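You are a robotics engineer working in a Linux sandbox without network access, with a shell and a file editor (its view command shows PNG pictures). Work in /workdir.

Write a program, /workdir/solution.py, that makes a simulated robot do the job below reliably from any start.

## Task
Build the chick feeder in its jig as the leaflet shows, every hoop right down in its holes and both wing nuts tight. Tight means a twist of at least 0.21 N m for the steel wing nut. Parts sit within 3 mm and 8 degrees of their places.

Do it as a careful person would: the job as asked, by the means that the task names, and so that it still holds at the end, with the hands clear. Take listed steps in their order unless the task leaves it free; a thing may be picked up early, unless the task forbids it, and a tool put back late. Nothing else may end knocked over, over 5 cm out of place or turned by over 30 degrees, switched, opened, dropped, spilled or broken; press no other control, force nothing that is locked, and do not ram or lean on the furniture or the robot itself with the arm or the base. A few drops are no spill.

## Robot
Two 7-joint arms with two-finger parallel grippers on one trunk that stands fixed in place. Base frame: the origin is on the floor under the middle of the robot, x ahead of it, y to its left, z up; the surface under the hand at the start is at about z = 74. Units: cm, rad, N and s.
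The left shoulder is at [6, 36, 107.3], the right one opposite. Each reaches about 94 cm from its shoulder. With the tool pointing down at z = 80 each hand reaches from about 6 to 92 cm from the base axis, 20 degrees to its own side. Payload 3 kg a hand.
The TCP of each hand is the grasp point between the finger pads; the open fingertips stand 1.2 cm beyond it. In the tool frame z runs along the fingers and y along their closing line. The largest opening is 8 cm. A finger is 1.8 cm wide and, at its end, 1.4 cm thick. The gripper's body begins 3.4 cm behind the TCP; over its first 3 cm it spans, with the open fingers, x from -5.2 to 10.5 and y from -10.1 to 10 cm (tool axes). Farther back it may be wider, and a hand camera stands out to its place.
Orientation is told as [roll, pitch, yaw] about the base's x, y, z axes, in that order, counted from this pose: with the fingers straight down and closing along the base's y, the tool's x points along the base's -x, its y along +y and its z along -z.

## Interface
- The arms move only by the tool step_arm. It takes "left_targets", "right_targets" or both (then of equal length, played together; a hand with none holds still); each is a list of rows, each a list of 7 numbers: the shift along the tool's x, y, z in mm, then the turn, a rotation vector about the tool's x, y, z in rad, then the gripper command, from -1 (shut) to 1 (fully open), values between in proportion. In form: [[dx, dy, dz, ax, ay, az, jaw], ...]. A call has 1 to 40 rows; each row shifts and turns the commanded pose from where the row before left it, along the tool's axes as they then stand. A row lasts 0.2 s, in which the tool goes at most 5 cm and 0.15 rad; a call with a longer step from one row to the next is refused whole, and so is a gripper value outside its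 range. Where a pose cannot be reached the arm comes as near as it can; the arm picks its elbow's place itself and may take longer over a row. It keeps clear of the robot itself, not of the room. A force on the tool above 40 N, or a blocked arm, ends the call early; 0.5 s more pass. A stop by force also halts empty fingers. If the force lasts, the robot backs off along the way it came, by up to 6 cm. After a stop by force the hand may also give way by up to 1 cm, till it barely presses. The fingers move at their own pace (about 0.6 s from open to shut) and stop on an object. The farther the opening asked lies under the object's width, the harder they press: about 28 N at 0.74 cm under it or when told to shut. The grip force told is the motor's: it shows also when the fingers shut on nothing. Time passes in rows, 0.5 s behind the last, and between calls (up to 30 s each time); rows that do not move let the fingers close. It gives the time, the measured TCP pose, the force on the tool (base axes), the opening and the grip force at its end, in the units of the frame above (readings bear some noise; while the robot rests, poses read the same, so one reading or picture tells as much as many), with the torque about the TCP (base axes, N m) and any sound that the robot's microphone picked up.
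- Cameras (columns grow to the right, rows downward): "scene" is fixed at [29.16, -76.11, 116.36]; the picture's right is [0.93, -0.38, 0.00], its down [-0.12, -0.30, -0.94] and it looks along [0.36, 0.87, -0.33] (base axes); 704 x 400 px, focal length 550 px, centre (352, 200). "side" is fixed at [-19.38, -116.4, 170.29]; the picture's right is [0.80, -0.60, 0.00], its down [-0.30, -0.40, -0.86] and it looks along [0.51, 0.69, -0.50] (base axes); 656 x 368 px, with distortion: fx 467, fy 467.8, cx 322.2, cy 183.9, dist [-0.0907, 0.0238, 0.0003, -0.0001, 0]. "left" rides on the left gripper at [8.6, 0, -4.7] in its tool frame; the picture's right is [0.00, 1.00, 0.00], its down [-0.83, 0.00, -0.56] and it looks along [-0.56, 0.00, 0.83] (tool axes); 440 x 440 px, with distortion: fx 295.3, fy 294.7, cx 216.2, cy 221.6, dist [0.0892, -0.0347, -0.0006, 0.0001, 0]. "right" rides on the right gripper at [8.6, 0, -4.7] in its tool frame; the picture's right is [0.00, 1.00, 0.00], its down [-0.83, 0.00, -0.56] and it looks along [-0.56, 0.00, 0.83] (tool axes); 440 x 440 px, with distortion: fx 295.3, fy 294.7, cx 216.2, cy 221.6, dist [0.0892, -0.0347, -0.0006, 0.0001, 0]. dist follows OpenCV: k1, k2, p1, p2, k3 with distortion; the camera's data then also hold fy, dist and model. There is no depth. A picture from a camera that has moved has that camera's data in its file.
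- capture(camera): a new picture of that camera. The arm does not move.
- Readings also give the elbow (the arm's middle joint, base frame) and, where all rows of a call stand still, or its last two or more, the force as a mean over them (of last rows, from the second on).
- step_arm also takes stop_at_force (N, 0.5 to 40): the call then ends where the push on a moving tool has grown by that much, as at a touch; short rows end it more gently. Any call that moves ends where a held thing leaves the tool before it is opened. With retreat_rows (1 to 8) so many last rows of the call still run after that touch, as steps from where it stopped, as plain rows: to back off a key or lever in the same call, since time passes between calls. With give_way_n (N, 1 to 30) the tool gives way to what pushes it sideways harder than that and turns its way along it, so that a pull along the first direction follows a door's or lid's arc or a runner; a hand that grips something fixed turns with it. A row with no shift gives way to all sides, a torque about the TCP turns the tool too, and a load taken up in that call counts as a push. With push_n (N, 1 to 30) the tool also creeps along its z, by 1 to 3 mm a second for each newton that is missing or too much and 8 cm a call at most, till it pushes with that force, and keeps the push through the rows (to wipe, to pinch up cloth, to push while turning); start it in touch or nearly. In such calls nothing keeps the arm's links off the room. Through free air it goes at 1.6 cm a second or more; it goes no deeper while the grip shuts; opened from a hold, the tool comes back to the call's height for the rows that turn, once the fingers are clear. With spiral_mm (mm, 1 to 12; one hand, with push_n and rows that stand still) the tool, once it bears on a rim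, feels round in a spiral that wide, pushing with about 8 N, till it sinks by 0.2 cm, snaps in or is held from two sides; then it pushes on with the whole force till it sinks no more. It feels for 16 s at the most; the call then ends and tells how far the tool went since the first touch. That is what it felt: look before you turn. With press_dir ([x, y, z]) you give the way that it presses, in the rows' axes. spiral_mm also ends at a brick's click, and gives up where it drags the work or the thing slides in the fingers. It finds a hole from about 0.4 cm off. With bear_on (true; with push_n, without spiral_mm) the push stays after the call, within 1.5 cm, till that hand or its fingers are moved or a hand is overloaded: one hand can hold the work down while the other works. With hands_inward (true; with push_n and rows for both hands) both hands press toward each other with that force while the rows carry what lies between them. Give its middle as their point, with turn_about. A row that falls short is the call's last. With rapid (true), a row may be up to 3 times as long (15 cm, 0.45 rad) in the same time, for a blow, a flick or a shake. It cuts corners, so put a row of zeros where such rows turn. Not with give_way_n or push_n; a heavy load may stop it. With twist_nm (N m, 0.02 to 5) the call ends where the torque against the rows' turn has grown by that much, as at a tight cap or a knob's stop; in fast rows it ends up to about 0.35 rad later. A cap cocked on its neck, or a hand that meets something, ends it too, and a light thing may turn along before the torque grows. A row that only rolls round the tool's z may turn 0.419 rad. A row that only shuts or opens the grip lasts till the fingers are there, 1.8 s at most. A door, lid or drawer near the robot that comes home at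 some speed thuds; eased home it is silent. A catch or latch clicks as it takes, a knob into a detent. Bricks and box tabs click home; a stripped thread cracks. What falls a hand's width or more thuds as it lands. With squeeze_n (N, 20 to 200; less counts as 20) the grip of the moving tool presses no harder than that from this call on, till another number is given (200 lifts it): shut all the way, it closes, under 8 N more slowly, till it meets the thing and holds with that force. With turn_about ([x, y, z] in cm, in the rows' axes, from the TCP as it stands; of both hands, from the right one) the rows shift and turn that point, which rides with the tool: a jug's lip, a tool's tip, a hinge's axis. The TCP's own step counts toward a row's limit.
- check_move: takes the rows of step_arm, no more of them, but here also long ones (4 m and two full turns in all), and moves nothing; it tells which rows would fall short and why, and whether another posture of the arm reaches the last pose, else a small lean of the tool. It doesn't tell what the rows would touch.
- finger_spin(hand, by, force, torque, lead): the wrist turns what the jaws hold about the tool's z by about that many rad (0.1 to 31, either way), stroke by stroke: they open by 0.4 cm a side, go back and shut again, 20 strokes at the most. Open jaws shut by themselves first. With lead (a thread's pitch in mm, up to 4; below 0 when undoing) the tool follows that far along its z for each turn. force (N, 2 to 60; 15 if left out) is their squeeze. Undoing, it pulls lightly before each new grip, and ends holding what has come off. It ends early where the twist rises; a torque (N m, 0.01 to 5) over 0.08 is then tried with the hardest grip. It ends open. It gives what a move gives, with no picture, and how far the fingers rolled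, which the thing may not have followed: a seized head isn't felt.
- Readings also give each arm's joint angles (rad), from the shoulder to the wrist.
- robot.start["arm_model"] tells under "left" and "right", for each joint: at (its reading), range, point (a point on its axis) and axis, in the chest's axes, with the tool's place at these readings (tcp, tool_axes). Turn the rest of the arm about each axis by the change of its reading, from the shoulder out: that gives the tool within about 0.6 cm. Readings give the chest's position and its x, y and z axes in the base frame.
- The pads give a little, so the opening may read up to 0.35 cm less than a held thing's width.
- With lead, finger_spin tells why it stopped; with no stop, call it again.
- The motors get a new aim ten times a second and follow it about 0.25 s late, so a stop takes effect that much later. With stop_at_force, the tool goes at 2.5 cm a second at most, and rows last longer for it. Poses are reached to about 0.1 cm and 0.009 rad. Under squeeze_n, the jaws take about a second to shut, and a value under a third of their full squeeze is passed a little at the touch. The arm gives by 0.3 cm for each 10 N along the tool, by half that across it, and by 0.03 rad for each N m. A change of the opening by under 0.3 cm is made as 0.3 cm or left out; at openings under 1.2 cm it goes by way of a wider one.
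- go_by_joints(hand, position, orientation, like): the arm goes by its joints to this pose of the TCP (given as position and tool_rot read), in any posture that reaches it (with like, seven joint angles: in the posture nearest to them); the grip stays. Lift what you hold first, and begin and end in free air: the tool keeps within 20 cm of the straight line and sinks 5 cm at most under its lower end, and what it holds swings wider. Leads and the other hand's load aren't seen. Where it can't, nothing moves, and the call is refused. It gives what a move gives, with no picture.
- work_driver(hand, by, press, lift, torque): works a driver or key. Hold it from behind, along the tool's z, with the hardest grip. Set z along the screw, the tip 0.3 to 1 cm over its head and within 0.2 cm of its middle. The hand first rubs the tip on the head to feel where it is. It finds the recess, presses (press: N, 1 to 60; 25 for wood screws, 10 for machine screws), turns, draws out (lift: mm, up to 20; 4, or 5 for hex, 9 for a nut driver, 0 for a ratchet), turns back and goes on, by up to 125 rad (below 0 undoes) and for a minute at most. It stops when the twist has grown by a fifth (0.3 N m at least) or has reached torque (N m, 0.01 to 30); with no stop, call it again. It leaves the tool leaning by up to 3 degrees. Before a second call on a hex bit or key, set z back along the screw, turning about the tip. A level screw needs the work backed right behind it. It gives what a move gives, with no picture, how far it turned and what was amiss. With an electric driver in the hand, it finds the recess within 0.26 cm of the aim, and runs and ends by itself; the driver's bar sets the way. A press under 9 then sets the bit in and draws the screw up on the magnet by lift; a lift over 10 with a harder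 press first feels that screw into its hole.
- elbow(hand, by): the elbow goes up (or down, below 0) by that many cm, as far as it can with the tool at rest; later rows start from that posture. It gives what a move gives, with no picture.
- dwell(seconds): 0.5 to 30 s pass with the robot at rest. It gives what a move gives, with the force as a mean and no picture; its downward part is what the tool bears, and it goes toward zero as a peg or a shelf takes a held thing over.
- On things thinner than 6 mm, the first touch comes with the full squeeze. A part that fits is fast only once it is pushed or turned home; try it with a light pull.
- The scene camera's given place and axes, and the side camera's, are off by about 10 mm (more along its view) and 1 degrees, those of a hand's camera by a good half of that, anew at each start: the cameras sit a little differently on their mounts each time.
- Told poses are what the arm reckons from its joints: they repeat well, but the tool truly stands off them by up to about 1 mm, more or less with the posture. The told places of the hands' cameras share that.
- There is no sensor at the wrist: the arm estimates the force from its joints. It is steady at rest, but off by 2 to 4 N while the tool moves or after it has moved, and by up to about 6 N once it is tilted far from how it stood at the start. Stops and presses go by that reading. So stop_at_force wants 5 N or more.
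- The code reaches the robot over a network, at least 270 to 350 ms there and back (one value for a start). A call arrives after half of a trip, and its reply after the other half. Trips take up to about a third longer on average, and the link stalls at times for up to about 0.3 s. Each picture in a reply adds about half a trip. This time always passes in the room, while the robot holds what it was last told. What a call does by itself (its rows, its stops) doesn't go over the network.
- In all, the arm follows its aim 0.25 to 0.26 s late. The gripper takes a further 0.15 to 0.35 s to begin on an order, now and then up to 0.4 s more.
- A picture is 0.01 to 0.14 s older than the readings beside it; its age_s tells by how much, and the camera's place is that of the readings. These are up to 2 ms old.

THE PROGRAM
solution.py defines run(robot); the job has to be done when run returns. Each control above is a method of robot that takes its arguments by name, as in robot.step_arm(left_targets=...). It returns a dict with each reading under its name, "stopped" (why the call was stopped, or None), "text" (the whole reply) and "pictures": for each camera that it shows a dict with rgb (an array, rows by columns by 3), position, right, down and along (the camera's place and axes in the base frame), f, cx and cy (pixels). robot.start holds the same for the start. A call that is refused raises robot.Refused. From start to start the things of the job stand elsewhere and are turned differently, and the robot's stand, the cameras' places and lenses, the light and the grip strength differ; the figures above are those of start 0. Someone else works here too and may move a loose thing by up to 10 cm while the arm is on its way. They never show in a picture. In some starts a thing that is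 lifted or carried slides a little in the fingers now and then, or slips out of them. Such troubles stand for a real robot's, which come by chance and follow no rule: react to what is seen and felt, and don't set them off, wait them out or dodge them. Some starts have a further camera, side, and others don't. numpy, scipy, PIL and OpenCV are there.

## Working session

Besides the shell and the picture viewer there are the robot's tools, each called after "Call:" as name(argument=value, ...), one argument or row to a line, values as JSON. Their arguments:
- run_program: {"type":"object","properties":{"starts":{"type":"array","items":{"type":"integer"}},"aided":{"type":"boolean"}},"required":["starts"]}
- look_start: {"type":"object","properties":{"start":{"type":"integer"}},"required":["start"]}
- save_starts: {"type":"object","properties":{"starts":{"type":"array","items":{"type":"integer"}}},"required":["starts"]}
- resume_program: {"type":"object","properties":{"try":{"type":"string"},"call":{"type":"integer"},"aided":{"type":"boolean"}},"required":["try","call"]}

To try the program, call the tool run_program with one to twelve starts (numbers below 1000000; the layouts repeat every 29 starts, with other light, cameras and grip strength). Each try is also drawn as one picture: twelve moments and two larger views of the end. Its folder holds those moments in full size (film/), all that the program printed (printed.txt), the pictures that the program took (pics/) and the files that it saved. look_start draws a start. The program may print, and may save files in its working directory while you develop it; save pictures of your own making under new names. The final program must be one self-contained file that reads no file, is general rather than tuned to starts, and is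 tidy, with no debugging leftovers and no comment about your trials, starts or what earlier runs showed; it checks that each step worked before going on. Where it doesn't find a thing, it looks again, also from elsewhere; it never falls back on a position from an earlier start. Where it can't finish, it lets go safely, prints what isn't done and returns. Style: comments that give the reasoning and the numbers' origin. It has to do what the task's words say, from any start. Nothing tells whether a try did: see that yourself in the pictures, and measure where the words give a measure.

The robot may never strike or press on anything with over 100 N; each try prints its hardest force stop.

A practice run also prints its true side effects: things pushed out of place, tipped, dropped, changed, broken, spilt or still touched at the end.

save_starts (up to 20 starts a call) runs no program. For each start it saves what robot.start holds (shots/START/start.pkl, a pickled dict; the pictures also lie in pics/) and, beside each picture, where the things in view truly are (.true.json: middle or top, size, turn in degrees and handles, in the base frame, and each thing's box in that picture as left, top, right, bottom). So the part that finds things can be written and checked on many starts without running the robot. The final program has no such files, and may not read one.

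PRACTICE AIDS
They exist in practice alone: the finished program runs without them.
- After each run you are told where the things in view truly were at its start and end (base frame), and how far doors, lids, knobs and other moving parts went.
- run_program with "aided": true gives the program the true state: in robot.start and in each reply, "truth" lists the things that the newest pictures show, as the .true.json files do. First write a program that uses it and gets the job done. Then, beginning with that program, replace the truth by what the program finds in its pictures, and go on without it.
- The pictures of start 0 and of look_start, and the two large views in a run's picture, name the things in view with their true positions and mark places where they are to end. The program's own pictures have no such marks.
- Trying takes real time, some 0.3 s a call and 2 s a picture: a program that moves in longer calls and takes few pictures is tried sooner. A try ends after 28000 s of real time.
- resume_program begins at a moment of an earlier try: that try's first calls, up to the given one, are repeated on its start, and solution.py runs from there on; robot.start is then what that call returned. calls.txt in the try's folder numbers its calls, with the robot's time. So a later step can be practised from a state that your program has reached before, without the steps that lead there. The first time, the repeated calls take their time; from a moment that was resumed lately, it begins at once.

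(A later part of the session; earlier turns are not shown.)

```bash
cd /workdir && wc -l src/*.py dev/*.py && cat dev/build.sh && cat dev/e11.py dev/e10.py dev/harness.py
```

```text
   110 src/10_base.py
   116 src/20_view.py
   144 src/25_edges.py
   139 src/30_hand.py
   133 src/35_parts.py
   118 src/40_trough.py
   113 src/50_bench.py
   220 src/55_search.py
   331 src/60_handle.py
   231 src/70_nuts.py
    24 src/90_run.py
    28 dev/cal5.py
    46 dev/cam.py
    16 dev/e1.py
    12 dev/e10.py
    10 dev/e11.py
    11 dev/e12.py
     7 dev/e13.py
    37 dev/e2.py
    27 dev/e3.py
    25 dev/e4.py
    21 dev/e5.py
    24 dev/e6.py
    37 dev/e7.py
    40 dev/e8.py
    21 dev/e9.py
    54 dev/harness.py
    61 dev/lib0.py
    12 dev/meas.py
    12 dev/mont.py
    11 dev/nd.py
    18 dev/shape.py
    18 dev/show.py
  1679 dev/sol.py
     1 dev/st.py
    15 dev/state.py
    39 dev/sv.py
     9 dev/t.py
     9 dev/t2.py
    15 dev/truth.py
    59 dev/u.py
  4053 total
#!/bin/bash
cd /workdir; if [ -n "$1" ]; then cat src/*.py dev/harness.py dev/st.py dev/$1.py > solution.py; else cat src/*.py | grep -v '^ *\(note\|mark\)(' > solution.py; fi
cat src/*.py > dev/sol.py; python3 -m py_compile solution.py
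def main(robot):
    B=Bench(robot); print('missing',prepare(B))
    for t in B.things: note(f'{t.name} {t.pose.p} {t.pose.yaw:.1f}')
    try:
        stand_nuts_up(B)
        for kind,places in (('bracket',BRACKET_SEATS),):
            for seats in places: persist(B,lambda:build_in(B,kind,seats))
        for h,seats in zip(B.hands,NUT_SEATS): persist(B,lambda:screw_on(B,h,seats))
    except Trouble as e: print('TROUBLE',e)
    for h in B.hands: B.park(h)
def main(robot):
    B=Bench(robot); print('missing',prepare(B))
    for t in B.things: note(f'{t.name} {t.pose.p} {t.pose.yaw:.1f}')
    try:
        stand_nuts_up(B)
        for kind,places in (('partition',PARTITION_SEATS),('hoop',HOOP_SEATS),('bracket',BRACKET_SEATS)):
            for seats in places: persist(B,lambda:build_in(B,kind,seats))
        for h,seats in zip(B.hands,NUT_SEATS): persist(B,lambda:screw_on(B,h,seats))
        persist(B,lambda:build_in(B,'bar',BAR_SEATS[0]))
    except Trouble as e: print('TROUBLE',e)
    for h in B.hands: B.park(h)
    B.left.look(); print([t['tilt'] for t in truths(B.left,'hoop')])


# ---- dev harness
import pickle, time
np.set_printoptions(suppress=True,precision=3,linewidth=200)
LOG=[]; TAG=['']
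_look=Hand.look
def _logged(s):
    r=s.robot.capture(camera=s.side); pic=r['pictures'][s.side]
    import sys
    LOG.append(dict(tag=TAG[0] or sys._getframe(1).f_code.co_name,side=s.side,pic=pic,p=s.pose.p,R=s.pose.R,q=s.joints,open=s.opening,truth=r.get('truth'),mount=s.mount.copy(),hues=s.hues,aim=(s.aim.p,s.aim.R),hold=s.held and (s.held.name,s.hold.p,s.hold.R),t=s.reply['time_s'],trough=None if s.trough is None else (s.trough.p,s.trough.R)))
    s.truth=r.get('truth')
    return View(pic,s.mount,s.opening,s.hues)
Hand.look=_logged
def show(s,tag=''):
    print(tag,s.side[0],'t%.0f'%s.reply['time_s'],s.pose.p,np.round(np.degrees(s.reply[s.side+'_tool_rot']),1),'F',s.force,'M',s.moment,'op',s.opening,(s.reply['stopped'] or '')[:90])
def dump(): pickle.dump(LOG,open('log.pkl','wb'))
def run(robot):
    try: main(robot)
    finally: dump()

NOTES=[]; NOW=[0]
_read=Hand.read
def _rd(s,reply):
    _read(s,reply); NOW[0]=reply['time_s']
    if reply.get('stopped'): note('STOP '+reply['stopped'][:110]+' %s F%s'%(s.pose.p,s.force))
Hand.read=_rd
def note(t): NOTES.append('%4.0f #%d %s'%(NOW[0],len(LOG)-1,t))
_dump=dump
def dump():
    _dump(); open('notes.txt','w').write('\n'.join(NOTES)+'\n')

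# ---- checkpoints for resume_program
MARKS=[]
def _pp(P): return None if P is None else (P.p.tolist(),P.R.tolist())
def _pq(P): return None if P is None else Pose(*P)
def _pname(part): return next(k for k,v in globals().items() if v is part)
def mark(B,label):
    T=B.things; ix=lambda t: None if t is None or t not in T else T.index(t)
    MARKS.append(dict(label=label,t=NOW[0],height=B.height,things=[(t.name,_pname(t.part),_pp(t.pose),ix(t.holder),_pp(t.seat),getattr(t,'tight',False)) for t in T],
      hands=[dict(mount=h.mount.tolist(),trough=_pp(h.trough),hues=None if h.hues is None else [x.tolist() for x in h.hues],aim=_pp(h.aim),jaw=h.jaw,held=ix(h.held),hold=_pp(h.hold)) for h in B.hands]))
def restore(robot,S):
    B=Bench(robot); B.height=S['height']
    for n,p,P,_,seat,tight in S['things']: t=B.add(n,globals()[p],_pq(P)); t.seat=_pq(seat); t.tight=tight
    for t,row in zip(B.things,S['things']): t.holder=None if row[3] is None else B.things[row[3]]
    B.trough=next(t for t in B.things if t.name=='trough')
    for h,d in zip(B.hands,S['hands']):
        h.mount=np.array(d['mount']); h.trough=_pq(d['trough']); h.hues=[np.array(x) for x in d['hues']]; h.aim=_pq(d['aim']); h.jaw=d['jaw']
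        h.held=None if d['held'] is None else B.things[d['held']]; h.hold=_pq(d['hold'])
    return B
_dump2=dump
def dump():
    _dump2(); pickle.dump(MARKS,open('marks.pkl','wb'))
def truths(h,name): return [t for t in (h.truth or []) if name in t['name']]
```

```bash
cd /workdir && cat src/10_base.py src/20_view.py src/25_edges.py
```

```text
"""Builds the chick feeder in its jig, in the leaflet's order: two partitions,
eight hoops, two fork brackets, two wing nuts, the spinner bar.

Everything is found with the hand cameras, which are first calibrated on the
trough's hole pattern.  Lengths are in cm and angles in degrees unless noted.
The parts' sizes were measured in rectified close-ups; the hand's come from the
robot's description and from pictures of it.
"""
import functools
import itertools
from dataclasses import dataclass

import cv2
import numpy as np
from scipy.ndimage import map_coordinates
from scipy.optimize import least_squares, minimize
from scipy.spatial import cKDTree
from scipy.spatial.transform import Rotation

X, Y, Z = np.eye(3)
TOOL_DOWN = np.diag([-1.0, 1.0, -1.0])   # the tool's axes at roll = pitch = yaw = 0
CAMERA_AT = np.array([8.6, 0.0, -4.7])   # the hand camera, in the tool frame
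CAMERA_ALONG = np.array([-0.5635, 0.0, 0.8261])
SHOULDER = {"left": np.array([6.0, 36.0, 107.3]), "right": np.array([6.0, -36.0, 107.3])}
BENCH = 74.0                             # as told; the trough's measured height refines it
FINGERTIP = 1.2                          # beyond the TCP


class Trouble(Exception):
    """A step did not work and cannot be mended."""


class Mishap(Exception):
    """Something went wrong with a thing in a way that another try may mend."""

    def __init__(self, thing, what):
        super().__init__(f"the {thing.name} {what}")
        self.thing = thing


# ------------------------------------------------------------------ geometry

def turn(axis, degrees):
    return Rotation.from_rotvec(np.radians(degrees) * np.asarray(axis, float)).as_matrix()


def down(yaw=0.0, pitch=0.0, roll=0.0):
    """Tool axes for fingers down.  A positive pitch lifts the camera's side."""
    return turn(Z, yaw) @ turn(Y, pitch) @ turn(X, roll) @ TOOL_DOWN


def heading(degrees):
    return turn(Z, degrees) @ X


def bearing(v):
    return float(np.degrees(np.arctan2(v[1], v[0])))


def wrap(degrees, period=360.0):
    return (degrees + period / 2) % period - period / 2


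def norm(v):
    return np.linalg.norm(v, axis=-1)


def at_height(p, z):
    return np.array([p[0], p[1], z], float)


def angle_between(a, b):
    return np.degrees(Rotation.from_matrix(a.T @ b).magnitude())


class Pose:
    """A rigid frame: origin p and axes R (as columns)."""

    def __init__(self, p, R=np.eye(3)):
        self.p, self.R = np.array(p, float), np.array(R, float)

    def __call__(self, points):
        return np.asarray(points, float) @ self.R.T + self.p

    def __matmul__(self, other):
        return Pose(self(other.p), self.R @ other.R)

    def inv(self):
        return Pose(-self.R.T @ self.p, self.R.T)

    def shifted(self, d):
        return Pose(self.p + d, self.R)

    def turned(self, axis, degrees, about):
        R = turn(axis, degrees)
        return Pose(about + R @ (self.p - about), R @ self.R)

    def nudged(self, v):
        """Shifted by v[:3] and turned by the rotation vector v[3:] (rad), in its own axes."""
        return self @ Pose(v[:3], Rotation.from_rotvec(v[3:6]).as_matrix())

    @property
    def yaw(self):
        return bearing(self.R[:, 0])


def flat(p, yaw):
    return Pose(p, turn(Z, yaw))


# ------------------------------------------------------------------ pictures

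class View:
    """One picture of a hand camera, with that camera's calibrated place."""

    def __init__(self, picture, mount, opening, hues):
        self.rgb = np.asarray(picture["rgb"])
        self.opening, self.hues = opening, hues
        u, _, vt = np.linalg.svd(np.column_stack([picture[k] for k in ("right", "down", "along")]))
        self.told = Pose(picture["position"], u @ vt)
        self.K = np.array([[picture["f"], 0, picture["cx"]],
                           [0, picture.get("fy", picture["f"]), picture["cy"]], [0, 0, 1.0]])
        self.dist = np.array(picture.get("dist", np.zeros(5)), float)
        self.cam = self.told.nudged(mount)
        # Logarithms make contrasts the same in light and shade; the 12 keeps
        # the grain of the darkest parts down.
        self.logs = np.log(self.rgb.astype(np.float32) + 12)
        self.bright = self.logs.mean(2)

    def gradients(self):
        """The change per pixel, across and down, of brightness and of two hues, as shares of the brightness."""
        red, green, blue = cv2.split(self.rgb.astype(np.float32))
        light = (red + green + blue) / 3
        level = cv2.GaussianBlur(light, (0, 0), 2.0) + 12
        # Shadows and grain change the brightness alone, so the hues count more.
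        hues = [(one - other) / (cv2.GaussianBlur(light, (0, 0), 0.7) + 12) for one, other in ((red, blue), (red, green))]
        hues = cv2.GaussianBlur(np.dstack(hues), (0, 0), 0.9)
        light = cv2.GaussianBlur(light, (0, 0), 0.6)
        return [np.dstack([cv2.Sobel(light, -1, i, j) / level, cv2.Sobel(hues, -1, i, j) * np.float32([1.5, 0.7])]) / 8
                for i, j in ((1, 0), (0, 1))]

    def hue(self):
        """Log red over blue and log red over green."""
        logs = np.log(cv2.GaussianBlur(self.rgb.astype(np.float32), (0, 0), 0.8) + 12)
        return logs[..., :1] - logs[..., [2, 1]]

    def material(self, name):
        """From -1 to 1: how much each pixel looks like a material.  Warmth is 0 for steel and 1 for the bench."""
        steel, bench = self.hues
        warmth = (self.hue[..., 0] - steel[0]) / (bench[0] - steel[0])
        red = (self.hue[..., 1] - bench[1] - 0.25) / 0.1
        likeness = {"steel": (0.55 - warmth) / 0.2, "paper": (0.65 - warmth) / 0.15, "red": red,
                    "pine": np.minimum((warmth - 1.33) / 0.2, -red)}[name]
        return np.clip(likeness, -1, 1).astype(np.float32)

    def project(self, points):
        q = (np.asarray(points, float) - self.cam.p) @ self.cam.R
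        depth = np.maximum(q[..., 2], 1e-3)
        x, y = np.clip(q[..., 0] / depth, -1.3, 1.3), np.clip(q[..., 1] / depth, -1.3, 1.3)
        r2, (k1, k2, p1, p2, k3) = x * x + y * y, self.dist
        gain = 1 + r2 * (k1 + r2 * (k2 + r2 * k3))
        u = x * gain + 2 * p1 * x * y + p2 * (r2 + 2 * x * x)
        v = y * gain + p1 * (r2 + 2 * y * y) + 2 * p2 * x * y
        return np.stack([self.K[0, 0] * u + self.K[0, 2], self.K[1, 1] * v + self.K[1, 2]], -1)

    def on_level(self, pixels, z):
        """Where the pixels' rays meet the height z."""
        pixels = np.asarray(pixels, float)
        xy = cv2.undistortPoints(pixels.reshape(-1, 1, 2), self.K, self.dist).reshape(-1, 2)
        rays = np.c_[xy, np.ones(len(xy))] @ self.cam.R.T
        points = self.cam.p + rays * ((z - self.cam.p[2]) / np.minimum(rays[:, 2], -1e-3))[:, None]
        return points.reshape(pixels.shape[:-1] + (3,))

    def shows(self, pixels, border=4, fingers=True):
        """True for pixels in the picture and not behind the hand's own fingers."""
        u, v = pixels[..., 0], pixels[..., 1]
        rows, columns = self.bright.shape
        inside = (u > border) & (u < columns - border) & (v > border) & (v < rows - border)
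        # The fingers fill the rows from 305 down.  Their inner edges lie 26 px
        # from the middle column per cm of half opening; 14 px covers the mount's error.
        between = np.abs(u - self.K[0, 2]) < 13 * self.opening - 14
        return inside & ((v < 305) | between | (not fingers))

    def sample(self, image, points):
        uv = self.project(points).astype(np.float32)
        return cv2.remap(image, uv[..., 0], uv[..., 1], cv2.INTER_LINEAR, borderMode=cv2.BORDER_REPLICATE)


def patch(pose, half_x, half_y, step):
    """A grid of points in a pose's xy plane, indexed [x, y]."""
    nx, ny = int(round(half_x / step)), int(round(half_y / step))
    x, y = np.meshgrid(np.arange(-nx, nx + 1) * step, np.arange(-ny, ny + 1) * step, indexing="ij")
    return pose(np.stack([x, y, 0 * x], -1))


def dark_dots(view, z, diameter):
    """Places at the height z of round spots that are darker than all around them."""
    distance = norm(view.on_level(view.K[:2, 2], z) - view.cam.p)
    sigma = float(np.clip(0.33 * diameter * view.K[0, 0] / distance, 1.0, 4.0))
    g = cv2.GaussianBlur(view.bright, (0, 0), sigma)
    xx, yy, xy = (cv2.Sobel(g, cv2.CV_32F, i, j, ksize=3) / 4 for i, j in ((2, 0), (0, 2), (1, 1)))
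    # The Hessian's smaller eigenvalue is large for a dot and near zero for a line.
    strength = ((xx + yy) / 2 - np.hypot((xx - yy) / 2, xy)) * sigma ** 2
    peaks = (strength == cv2.dilate(strength, np.ones((5, 5)))) & (strength > 0.02)
    pixels = np.argwhere(peaks)[np.argsort(-strength[peaks])][:, ::-1].astype(float)
    pixels = pixels[view.shows(pixels)][:150]
    return view.on_level(pixels, z) if len(pixels) else np.zeros((0, 3))


def dot_centre(view, guess, diameter):
    """The centroid of a dark round spot near a place, or None if there is none."""
    place = np.array(guess, float)
    for _ in range(4):
        grid = patch(Pose(place), 1.1 * diameter, 1.1 * diameter, diameter / 16)
        radius = norm(grid - place) / diameter
        level = np.exp(view.sample(view.bright, grid))
        around, core = np.median(level[(radius > 0.85) & (radius < 1.05)]), np.percentile(level[radius < 0.6], 10)
        if core > 0.8 * around:
            return None
        # Clipped, so that light that falls into part of a hole does not pull the centroid.
        weight = np.clip((0.87 * around - level) / (0.87 * around - max(core, 0.55 * around)), 0, 1) * (radius < 0.92)
        place = (grid * weight[..., None]).sum((0, 1)) / weight.sum()
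    return place if norm(place - guess) < 0.7 * diameter else None


# ------------------------------------------------- fitting outlines to pictures

class Outline:
    """A part's edges as rows of: point, direction, the normals of the two faces that meet, radius.

    A radius marks the axis of a wire or pin, which shows as a pair of edges.
    """

    def __init__(self, *parts):
        self.rows = np.vstack([part.rows if isinstance(part, Outline) else part for part in parts])
        self.points, self.radius = self.rows[:, :3], self.rows[:, 12]

    def placed(self, pose):
        turned = (self.rows[:, :12].reshape(-1, 4, 3) @ pose.R.T).reshape(-1, 12)
        turned[:, :3] += pose.p
        return Outline(np.c_[turned, self.radius])

    def where(self, keep):
        return Outline(self.rows[keep])


def edge(a, b, faces=((0, 0, 0), (0, 0, 0)), radius=0.0, spacing=0.25):
    a, b = np.array(a, float), np.array(b, float)
    n = max(1, int(round(norm(b - a) / spacing)))
    points = a + (b - a) * (np.arange(n)[:, None] + 0.5) / n
    return Outline(np.c_[points, np.tile(np.r_[(b - a) / norm(b - a), faces[0], faces[1], radius], (n, 1))])


def prism(corners, through, spacing=0.25, ribs=True):
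    """The outline of a flat polygon drawn out along a vector."""
    corners, through = np.array(corners, float), np.array(through, float)
    ahead, cap = np.roll(corners, -1, axis=0), through / norm(through)
    sides = np.cross(ahead - corners, cap) * np.sign(np.cross(corners, ahead).sum(0) @ cap)
    sides /= norm(sides)[:, None]
    edges = []
    for i, (a, b) in enumerate(zip(corners, ahead)):
        edges += [edge(a, b, (sides[i], -cap), 0, spacing), edge(a + through, b + through, (sides[i], cap), 0, spacing)]
        if ribs:
            edges.append(edge(a, a + through, (sides[i - 1], sides[i]), 0, spacing))
    return Outline(*edges)


def cuboid(low, high, spacing=0.25):
    (x0, y0, z0), (x1, y1, z1) = low, high
    return prism([[x0, y0, z0], [x1, y0, z0], [x1, y1, z0], [x0, y1, z0]], (z1 - z0) * Z, spacing)


def hidden(points, eye, boxes):
    """True for points that lie behind one of some boxes (pose, low corner, high corner)."""
    covered = np.zeros(len(points), bool)
    for pose, low, high in boxes:
        start, end = pose.inv()(eye), pose.inv()(points)
        way = np.where(np.abs(end - start) < 1e-9, 1e-9, end - start)
        t0, t1 = (np.add(low, 0.02) - start) / way, (np.subtract(high, 0.02) - start) / way
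        enter, leave = np.minimum(t0, t1).max(1), np.maximum(t0, t1).min(1)
        covered |= (enter < leave) & (enter < 1 - 0.05 / norm(way)) & (enter > 0)
    return covered


def edge_profiles(view, outline, reach, boxes=(), anywhere=False):
    """Edge strength across a placed outline's visible points, in half pixels up to a reach.

    Returns the points' indices, their pixels, the normals there, the offsets and the strengths.
    """
    points, along, to_eye = outline.points, outline.rows[:, 3:6], view.cam.p - outline.points
    facing = np.maximum((outline.rows[:, 6:9] * to_eye).sum(1), (outline.rows[:, 9:12] * to_eye).sum(1))
    pixels = view.project(points)
    tangent = view.project(points + 0.02 * along) - pixels
    scale = view.K[0, 0] / np.maximum(-to_eye @ view.cam.R[:, 2], 1)
    # An edge that runs toward the camera is only a spot in the picture.
    good = (facing >= 0) & (norm(tangent) > 0.004 * scale) & view.shows(pixels, fingers=not anywhere)
    surface = points + to_eye * (outline.radius / norm(to_eye))[:, None] * 1.5
    good[good] = ~hidden(surface[good], view.cam.p, boxes)
    index = np.flatnonzero(good)
    offsets = np.arange(-2 * reach, 2 * reach + 1) / 2
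    if not len(index):
        return index, pixels[index], pixels[index], offsets, np.zeros((0, len(offsets)))
    pixels, tangent = pixels[index], tangent[index] / norm(tangent[index])[:, None]
    normal = tangent[:, ::-1] * [1, -1]
    across = np.cross(along[index], to_eye[index])
    across *= (outline.radius[index] / norm(across))[:, None]
    width = np.abs(((view.project(points[index] + across) - pixels) * normal).sum(1))

    def strength(shift):
        uv = (pixels[:, None] + (offsets + shift[:, None])[..., None] * normal[:, None]).astype(np.float32)
        gx, gy = (cv2.remap(g, uv[..., 0], uv[..., 1], cv2.INTER_LINEAR) for g in view.gradients)
        return np.maximum(norm(gx * normal[:, None, :1] + gy * normal[:, None, 1:])
                          - 0.7 * norm(gx * tangent[:, None, :1] + gy * tangent[:, None, 1:]), 0)

    strengths = np.sqrt(strength(-width) * strength(width)) if width.any() else strength(width)
    return index, pixels, normal, offsets, strengths


def match_edges(view, outline, reach, boxes=(), anywhere=False):
    """For a placed outline's points: indices, the nearest clear edge's pixel, normal, and weight."""
    index, pixels, normal, offsets, strengths = edge_profiles(view, outline, reach, boxes, anywhere)
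    left, middle, right = strengths[:, :-2], strengths[:, 1:-1], strengths[:, 2:]
    # Saturated, so that a highlight does not outweigh the true edge beside it.
    merit = np.tanh(middle / 0.12) * np.exp(-(offsets[1:-1] / reach) ** 2) * ((middle >= left) & (middle > right))
    rows, best = np.arange(len(index)), merit.argmax(1)
    a, b, c = left[rows, best], middle[rows, best], right[rows, best]
    shift = offsets[1:-1][best] + 0.25 * (a - c) / np.minimum(a - 2 * b + c, -1e-9)
    weight = np.where((merit[rows, best] > 0) & (b > 0.015), np.tanh(b / 0.06), 0)
    return index, pixels + np.clip(shift, -reach, reach)[:, None] * normal, normal, weight


def support(views, outline, boxes=(), reach=1):
    """The share of a placed outline's visible points that lie within some pixels of an edge, and their number."""
    hits = np.concatenate([np.tanh(edge_profiles(view, outline, reach, boxes)[4].max(1) / (0.04 + 0.02 * reach))
                           for view in views])
    return (float(hits.mean()) if len(hits) else 0.0), len(hits)


def fit_outline(views, outline, place, spread, reaches=(6, 4, 2, 2), boxes=lambda pose: ()):
    """Lays an outline on the pictures' edges.

    place(v) is the pose for the free values v, which start at zero; spread tells how
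    far each may well be off.  Returns the pose and the support that it finds.
    """
    v = np.zeros(len(spread))
    for reach in reaches:
        pose = place(v)
        matches = [match_edges(view, outline.placed(pose), reach, boxes(pose)) for view in views]

        def errors(v):
            points = place(v)(outline.points)
            return np.concatenate([((view.project(points[index]) - pixels) * normal).sum(1) * np.sqrt(weight)
                                   for view, (index, pixels, normal, weight) in zip(views, matches)])

        for _ in range(4):
            error = errors(v)
            slopes = np.column_stack([(errors(v + 1e-3 * step) - error) / 1e-3 for step in np.diag(spread)])
            trust = 1 / (1 + (error / (0.25 * reach)) ** 2)
            v = v - spread * np.linalg.solve((slopes.T * trust) @ slopes + np.eye(len(v)),
                                             (slopes.T * trust) @ error + v / spread)
    pose = place(v)
    return pose, support(views, outline.placed(pose), boxes(pose))[0]


def sliding(pose):
    """For fit_outline: a thing that stands on a level and may lie shifted and turned."""
    return lambda v: flat(pose.p + [v[0], v[1], 0], v[2]) @ Pose([0, 0, 0], pose.R)
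```

```bash
cd /workdir && cat src/30_hand.py src/35_parts.py
```

```text
# ------------------------------------------------------------------ the arms

class Hand:
    """One arm.  Rows continue from the commanded pose, so that is tracked as `aim`."""

    def __init__(self, robot, side):
        self.robot, self.side = robot, side
        self.sign = 1 if side == "left" else -1
        self.mount = np.zeros(6)         # the camera's true place in its told frame
        self.trough = None               # as this arm reckons; the arms differ by up to 1 mm
        self.hues = None                 # of steel and of the bench, in this camera's colour cast
        self.read(robot.start)
        self.aim, self.jaw = self.pose, 8.0
        self.held, self.hold = None, None   # a thing, and its pose in the tool frame

    def read(self, reply):
        self.reply = reply
        rotation = Rotation.from_euler("xyz", reply[self.side + "_tool_rot"]).as_matrix()
        self.pose = Pose(reply[self.side + "_position"], rotation @ TOOL_DOWN)
        self.joints = np.array(reply[self.side + "_joint angles"])
        self.force = np.array(reply[self.side + "_ft_force"])
        self.moment = np.array(reply[self.side + "_moment"])
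        self.opening = reply[self.side + "_opening"]

    def rows(self, path, start):
        rows = []
        for pose in path:
            step = start.inv() @ pose
            rows.append([*map(float, step.p * 10), *map(float, Rotation.from_matrix(step.R).as_rotvec()),
                         float(np.clip(self.jaw / 4 - 1, -1, 1))])
            start = pose
        return rows

    def follow(self, path, **options):
        """Plays a list of poses, one a row.  Returns why it was stopped, or None."""
        for first in range(0, len(path), 40):
            part, start = path[first:first + 40], self.aim
            self.read(self.robot.step_arm(**{self.side + "_targets": self.rows(part, start)}, **options))
            self.aim = part[-1]
            if self.held and self.jaw == 0 and (self.opening < 0.04 or "left the tool" in (self.reply["stopped"] or "")):
                thing, self.held, self.aim = self.held, None, self.pose
                thing.pose = self.pose @ self.hold
                raise Mishap(thing, "slipped out of the jaws")
            if self.reply["stopped"]:
                self.aim = self.pose
                return self.reply["stopped"]
            if norm(self.pose.p - self.aim.p) > 1.0:
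                self.aim = self.pose
                return "out of reach"
            if not options and norm(start.p - self.aim.p) > 0.15:
                # The commanded pose creeps, and each move scatters by 0.3 mm: so trust each reading in part.
                off = self.aim.inv() @ self.pose
                self.aim = self.aim.nudged(0.4 * np.r_[off.p, Rotation.from_matrix(off.R).as_rotvec()])
        return None

    def line(self, goal, step=4.0, start=None, twist=8.0):
        """Poses along the straight way to a goal; a row may go 5 cm and 8.6 degrees."""
        start = start or self.aim
        spin = Rotation.from_matrix(start.R.T @ goal.R).as_rotvec()
        n = max(1, int(np.ceil(max(norm(goal.p - start.p) / step, np.degrees(norm(spin)) / twist) - 1e-6)))
        return [Pose(start.p + (goal.p - start.p) * i / n, start.R @ Rotation.from_rotvec(spin * i / n).as_matrix())
                for i in range(1, n + 1)]

    def move(self, goal, step=4.0, **options):
        return self.follow(self.line(goal, step), **options)

    def swing(self, goal, start=None):
        """Like line(), but turning about the vertical the way that the wrist's range allows."""
        start = start or self.aim
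        (yaw0, lean0), (yaw1, lean1) = self.split(start), self.split(goal)
        tilt = Rotation.from_matrix(lean0.T @ lean1).as_rotvec()
        n = max(1, int(np.ceil(max(norm(goal.p - start.p) / 4, (abs(yaw1 - yaw0) + np.degrees(norm(tilt))) / 8))))
        return [Pose(start.p + (goal.p - start.p) * t,
                     turn(Z, yaw0 + (yaw1 - yaw0) * t) @ lean0 @ Rotation.from_rotvec(tilt * t).as_matrix())
                for t in np.arange(1, n + 1) / n]

    def split(self, pose):
        """A tool's yaw, unwrapped about the middle of the wrist's range, and the lean that is left."""
        yaw = bearing(pose.R[:, 1]) - 90
        middle = self.middle_yaw(pose.p)
        return middle + wrap(yaw - middle), turn(Z, -yaw) @ pose.R

    def middle_yaw(self, p):
        # The last joint's range is centred 45 degrees off the arm's own bearing.
        return bearing(p - SHOULDER[self.side]) - 45 * self.sign

    def slack(self, pose):
        """How far the arm stays short of its full stretch, or the wrist of its stop (a cm for 5 degrees)."""
        # From the arm's model: the last joint sits 21 cm behind the TCP and 8.8 cm off the wrist,
        # and the wrist is at most 71.9 cm from the shoulder.
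        x, y, z = pose.inv()(SHOULDER[self.side])
        stretch = 71.9 - np.hypot(np.hypot(x, y) - 8.8, z + 21)
        return min(stretch, (160 - abs(self.split(pose)[0] - self.middle_yaw(pose.p))) / 5)

    @property
    def twisted(self):
        """With the wrist near the shoulder's axis, the first and third joints wind up against each other."""
        return abs(self.joints[2]) > 1.0

    def untwist(self):
        """Back to the posture with the elbow straight up; for free air only."""
        like = [float(np.radians(bearing(self.pose.p - SHOULDER[self.side]))), -0.3, 0.0, 2.5, 0.0, 1.0, 0.0]
        try:
            self.read(self.robot.go_by_joints(hand=self.side, position=self.reply[self.side + "_position"],
                                              orientation=self.reply[self.side + "_tool_rot"], like=like))
        except self.robot.Refused as refusal:
            print(f"the {self.side} arm keeps its posture: {refusal}")
        self.aim = self.pose

    def press(self, goal, force, step=0.1):
        """Goes slowly to a goal and stops at a touch.  At 0.5 cm/s the arm's lag adds some 6 N."""
        return self.follow(self.line(goal, step), stop_at_force=force)

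    def grip(self, opening):
        self.jaw = opening
        return self.follow([self.aim])

    def settle(self, goal, back=Z):
        """Arrives within about 0.5 mm.  The arm ignores steps under 1 mm, so it comes in by 2.5 mm steps."""
        for _ in range(3):
            stopped = self.follow(self.line(goal.shifted(0.5 * back), 1.0) + [goal.shifted(0.25 * back), goal])
            if stopped or (norm(self.pose.p - goal.p) < 0.08 and angle_between(self.pose.R, goal.R) < 0.4):
                break
        return stopped

    def solids(self):
        return [(self.pose, low, high) for low, high, _ in zip(*hand_boxes(self.opening))]

    def look(self):
        picture = self.robot.capture(camera=self.side)["pictures"][self.side]
        return View(picture, self.mount, self.opening, self.hues)


def viewpoint(target, distance, yaw=0.0, pitch=0.0):
    """The tool pose from which the hand camera looks at a target."""
    R = down(yaw, pitch)
    return Pose(target - R @ (CAMERA_ALONG * distance + CAMERA_AT), R)



# ----------------------------------------------------------------- the parts

def box_corners(low, high):
    pick = np.array(list(itertools.product((False, True), repeat=3)))
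    return np.where(pick, high[:, None], low[:, None])


class Part:
    """A shape: its outline for the cameras, and boxes (low, high) and their surface points for planning."""

    def __init__(self, outline, boxes, opaque=True):
        self.outline, self.opaque = outline, opaque
        self.boxes = np.array(boxes, float)
        clouds = []
        for low, high in self.boxes:
            axes = [np.linspace(a, b, int(np.ceil((b - a) / 0.7)) + 1) for a, b in zip(low, high)]
            grid = np.stack(np.meshgrid(*axes), -1).reshape(-1, 3)
            clouds.append(grid[((grid == low) | (grid == high)).any(1)])
        self.cloud = np.vstack(clouds)

    def solids(self, pose):
        return [(pose, low, high) for low, high in self.boxes] if self.opaque else []


def solid(*boxes):
    return Part(Outline(*(cuboid(low, high) for low, high in boxes)), boxes)


def ring(centre, radius, faces, pieces=12):
    corners = [centre + radius * heading(360 * i / pieces) for i in range(pieces + 1)]
    return Outline(*(edge(a, b, faces((a + b) / 2 - centre)) for a, b in zip(corners, corners[1:])))


# Partition: origin in the middle of its top edge, x along that edge.
PARTITION_HEIGHT = 4.8
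PARTITION = solid(([-2.7, -0.08, -PARTITION_HEIGHT], [2.7, 0.08, 0]))
# Its block: origin on the bench, x across the two slots.
BLOCK = solid(([-4, -3.5, 0], [4, 3.5, 2]))
BLOCK_PLACES = [flat([x, 0, 5.6], 90) for x in (-2, 2)]

# Hoop: origin on the wire's axis in the middle of its flat top, x toward a leg.
HOOP_LEG, HOOP_DROP = 3.45, 5.6
HOOP_BENDS = [[-HOOP_LEG, 0, -HOOP_DROP], [-HOOP_LEG, 0, -1.98], [-1.33, 0, 0],
              [1.33, 0, 0], [HOOP_LEG, 0, -1.98], [HOOP_LEG, 0, -HOOP_DROP]]
HOOP_WIRE = Outline(*(edge(a, b, radius=0.15) for a, b in zip(HOOP_BENDS, HOOP_BENDS[1:])))
HOOP_TIPS = Outline(*(edge([3.59 * k, -0.06, -HOOP_DROP], [3.59 * k, 0.06, -HOOP_DROP], (k * X, k * X), spacing=0.02)
                      for k in (-1, 1)))
HOOP = Part(Outline(HOOP_WIRE, HOOP_TIPS), [(p - 0.13, p + 0.13) for p in HOOP_WIRE.points[::3]], opaque=False)
# Their rack: origin on the bench, x along the row.
RACK = solid(([-13, -4.75, 0], [13, 4.75, 1.8]))
RACK_PLACES = [flat([(i - 3.5) * 3.2, 0, 6.2], 90) for i in range(8)]

# Bracket: origin under its hole, x away from the upright.
UPRIGHT, SLOT_BOTTOM, BRACKET_HEIGHT = -4.17, 10.9, 12.4
FORK = [[2, 0.2], [2, 11], [1.15, BRACKET_HEIGHT], [0.5, BRACKET_HEIGHT], [0.28, 11.9], [0.28, SLOT_BOTTOM]]
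BRACKET = Part(Outline(prism([[UPRIGHT - 0.1, k * y, z] for k in (1, -1) for y, z in FORK[::k]], 0.2 * X, ribs=False),
                       cuboid([UPRIGHT - 0.1, -2, 0], [1.83, 2, 0.2]), ring(0.2 * Z, 0.35, lambda out: (Z, Z))),
               [([UPRIGHT - 0.1, -2, 0], [1.83, 2, 0.2]), ([UPRIGHT - 0.1, -2, 0], [UPRIGHT + 0.1, 2, SLOT_BOTTOM]),
                ([UPRIGHT - 0.1, -1.5, SLOT_BOTTOM], [UPRIGHT + 0.1, -0.4, BRACKET_HEIGHT]),
                ([UPRIGHT - 0.1, 0.4, SLOT_BOTTOM], [UPRIGHT + 0.1, 1.5, BRACKET_HEIGHT])])

# Bar: origin in its middle, x along it.
BAR_HALF, PIN_RADIUS = 0.85, 0.2
BAR = Part(Outline(cuboid([-12, -BAR_HALF, -BAR_HALF], [12, BAR_HALF, BAR_HALF], 0.3),
                   *(edge([12.1 * k, 0, 0], [13.3 * k, 0, 0], radius=PIN_RADIUS) for k in (-1, 1))),
           [([-12, -BAR_HALF, -BAR_HALF], [12, BAR_HALF, BAR_HALF]), ([-13.4, -0.1, -0.1], [13.4, 0.1, 0.1])])

# Wing nut: origin in the middle of its base, x along the wings.
NUT_RADIUS, NUT_BODY, NUT_HEIGHT, WING_REACH, WING_LEVEL = 0.7, 0.97, 2.0, 1.54, 1.3
WING = np.array([[0.68, 0, 0.33], [1.2, 0, 0.55], [WING_REACH, 0, WING_LEVEL], [1.47, 0, 1.8], [1.3, 0, 1.98],
                 [0.84, 0, 1.92], [0.55, 0, NUT_BODY]])
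WINGS = [prism(WING * [k, 1, 1] - 0.13 * Y, 0.26 * Y, 0.15, ribs=False) for k in (-1, 1)]
NUT_RIMS = Outline(ring(0 * Z, NUT_RADIUS, lambda out: (out, -Z), 20), ring(NUT_BODY * Z, NUT_RADIUS, lambda out: (out, Z), 20))
NUT = Part(Outline(*(wing.where(np.abs(wing.points[:, 0]) + wing.points[:, 2].clip(NUT_BODY) > NUT_RADIUS + NUT_BODY) for wing in WINGS),
                   NUT_RIMS, ring(0 * Z, 0.31, lambda out: (-Z, -Z)), ring(NUT_BODY * Z, 0.31, lambda out: (Z, Z)),
                   edge(0.05 * Z, 0.9 * Z, radius=NUT_RADIUS, spacing=0.12)),
           [([-0.62, -0.3, 0], [0.62, 0.3, NUT_BODY]), ([-0.3, -0.62, 0], [0.3, 0.62, NUT_BODY]),
            ([0.8, -0.13, 0.65], [1.4, 0.13, 1.9]), ([-1.4, -0.13, 0.65], [-0.8, 0.13, 1.9])])
NUT_PIECES = [NUT_RIMS.points] + [wing.points for wing in WINGS]
NUT_SPOT = solid(([-1.7, -1.7, 0], [1.7, 1.7, NUT_HEIGHT]))   # a nut that has not been seen closely yet

# Leaflet: an A3 sheet that leans back; origin in the middle of its lower edge, x along it, z up the sheet.
LEAFLET_LEAN = 27.0
LEAFLET = Part(Outline(edge([-21, 0, 0], [21, 0, 0], spacing=0.6),
                       *(edge([x, 0, 0], [x, 0, 20], spacing=0.6) for x in (-21, 21))),
               [([-21, 0, 0], [21, 0.2, 29.7])])

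# Trough in its jig: origin in the middle at the rim's height, x along it to the robot's left.
RIM = 5.35                               # above the bench
FLOOR, END_PLATE, STUD_TOP = -3.68, -3.85, -2.15
GUIDE, STUD = 5.6, 16.55
HOLE_PITCH, HOLE_SPAN, HOLE_DIAMETER = 2.8, 6.9, 0.45
HOLES = np.array([[(i - 3.5) * HOLE_PITCH, side * HOLE_SPAN / 2, 0] for i in range(8) for side in (-1, 1)])
TROUGH_HALF = Outline(edge([-11.8, 4.137, 0], [11.8, 4.137, 0], (Z, Y), spacing=0.5),
                      edge([-11.8, 2.785, 0], [11.8, 2.785, 0], (Z, -Y), spacing=0.5),
                      edge([12.01, -2.5, 0], [12.01, 2.5, 0], (Z, -X)), edge([12.18, -3.9, 0], [12.18, 3.9, 0], (Z, X)),
                      edge([18.98, -4.7, END_PLATE], [18.98, 4.7, END_PLATE], (Z, Z)),
                      *(edge([13, y, END_PLATE], [18.7, y, END_PLATE], (Z, Z)) for y in (-4.99, 4.99)),
                      edge([STUD, 0, -3.5], [STUD, 0, -2.3], radius=0.3, spacing=0.1),
                      *(ring(hole, 0.24, lambda out: (Z, Z), 8) for hole in HOLES[::2]))
TROUGH_BOXES = [([-12.1, 2.85, FLOOR], [12.1, 4.1, 0]), ([12.04, -4.1, FLOOR], [12.17, 4.1, 0]),
                ([-20.6, 5.1, -RIM], [20.6, 6.6, -3.15]), ([19.1, -6.6, -RIM], [20.6, 6.6, -3.15]),
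                ([0, -6.6, -RIM], [20.6, 6.6, -4.0])]
TROUGH = Part(Outline(TROUGH_HALF, TROUGH_HALF.placed(flat([0, 0, 0], 180))),
              TROUGH_BOXES + [([-x1, -y1, z0], [-x0, -y0, z1]) for (x0, y0, z0), (x1, y1, z1) in TROUGH_BOXES])


PARTS = {"partition": PARTITION, "block": BLOCK, "hoop": HOOP, "rack": RACK, "bracket": BRACKET,
         "nut": NUT, "bar": BAR, "leaflet": LEAFLET}
STOCK = {"block": ("partition", BLOCK_PLACES), "rack": ("hoop", RACK_PLACES)}


def hand_boxes(opening):
    """The hand in its tool frame: boxes, and the room that each should keep around it."""
    half = opening / 2
    boxes = [([-0.9, half, -0.6], [0.9, half + 1.4, FINGERTIP], 0.12),
             ([-1.1, half + 0.1, -3.4], [1.1, half + 2.5, -0.6], 0.15)]
    boxes += [([x0, -y1, z0], [x1, -y0, z1], room) for (x0, y0, z0), (x1, y1, z1), room in boxes]
    boxes += [([-2.2, -10.2, -6], [2.2, 10.2, -3.4], 0.5), ([-3.0, -10.2, -11], [3.0, 10.2, -6], 0.5),   # body
              ([-5.2, -2.2, -8.7], [-2.8, 2.2, -4.4], 0.4),                                              # box on its back
              ([8.2, -1.5, -7], [10.3, 1.5, -3.7], 0.4), ([2, -1.5, -10], [11.3, 1.5, -5.2], 0.4),       # camera, stalk
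              ([-4.5, -8, -17], [8, 8, -11], 0.6), ([-8, -8, -28], [8, 8, -17], 1.0)]                    # wrist
    return [np.array(column, float) for column in zip(*boxes)]


def box_gaps(points, low, high):
    """For each box, its distance from the nearest of some points; negative if one is inside."""
    if not len(points):
        return np.full(len(low), np.inf)
    out = np.maximum(low[:, None] - points, points - high[:, None])
    return (norm(np.maximum(out, 0)) + np.minimum(out.max(2), 0)).min(1)
```

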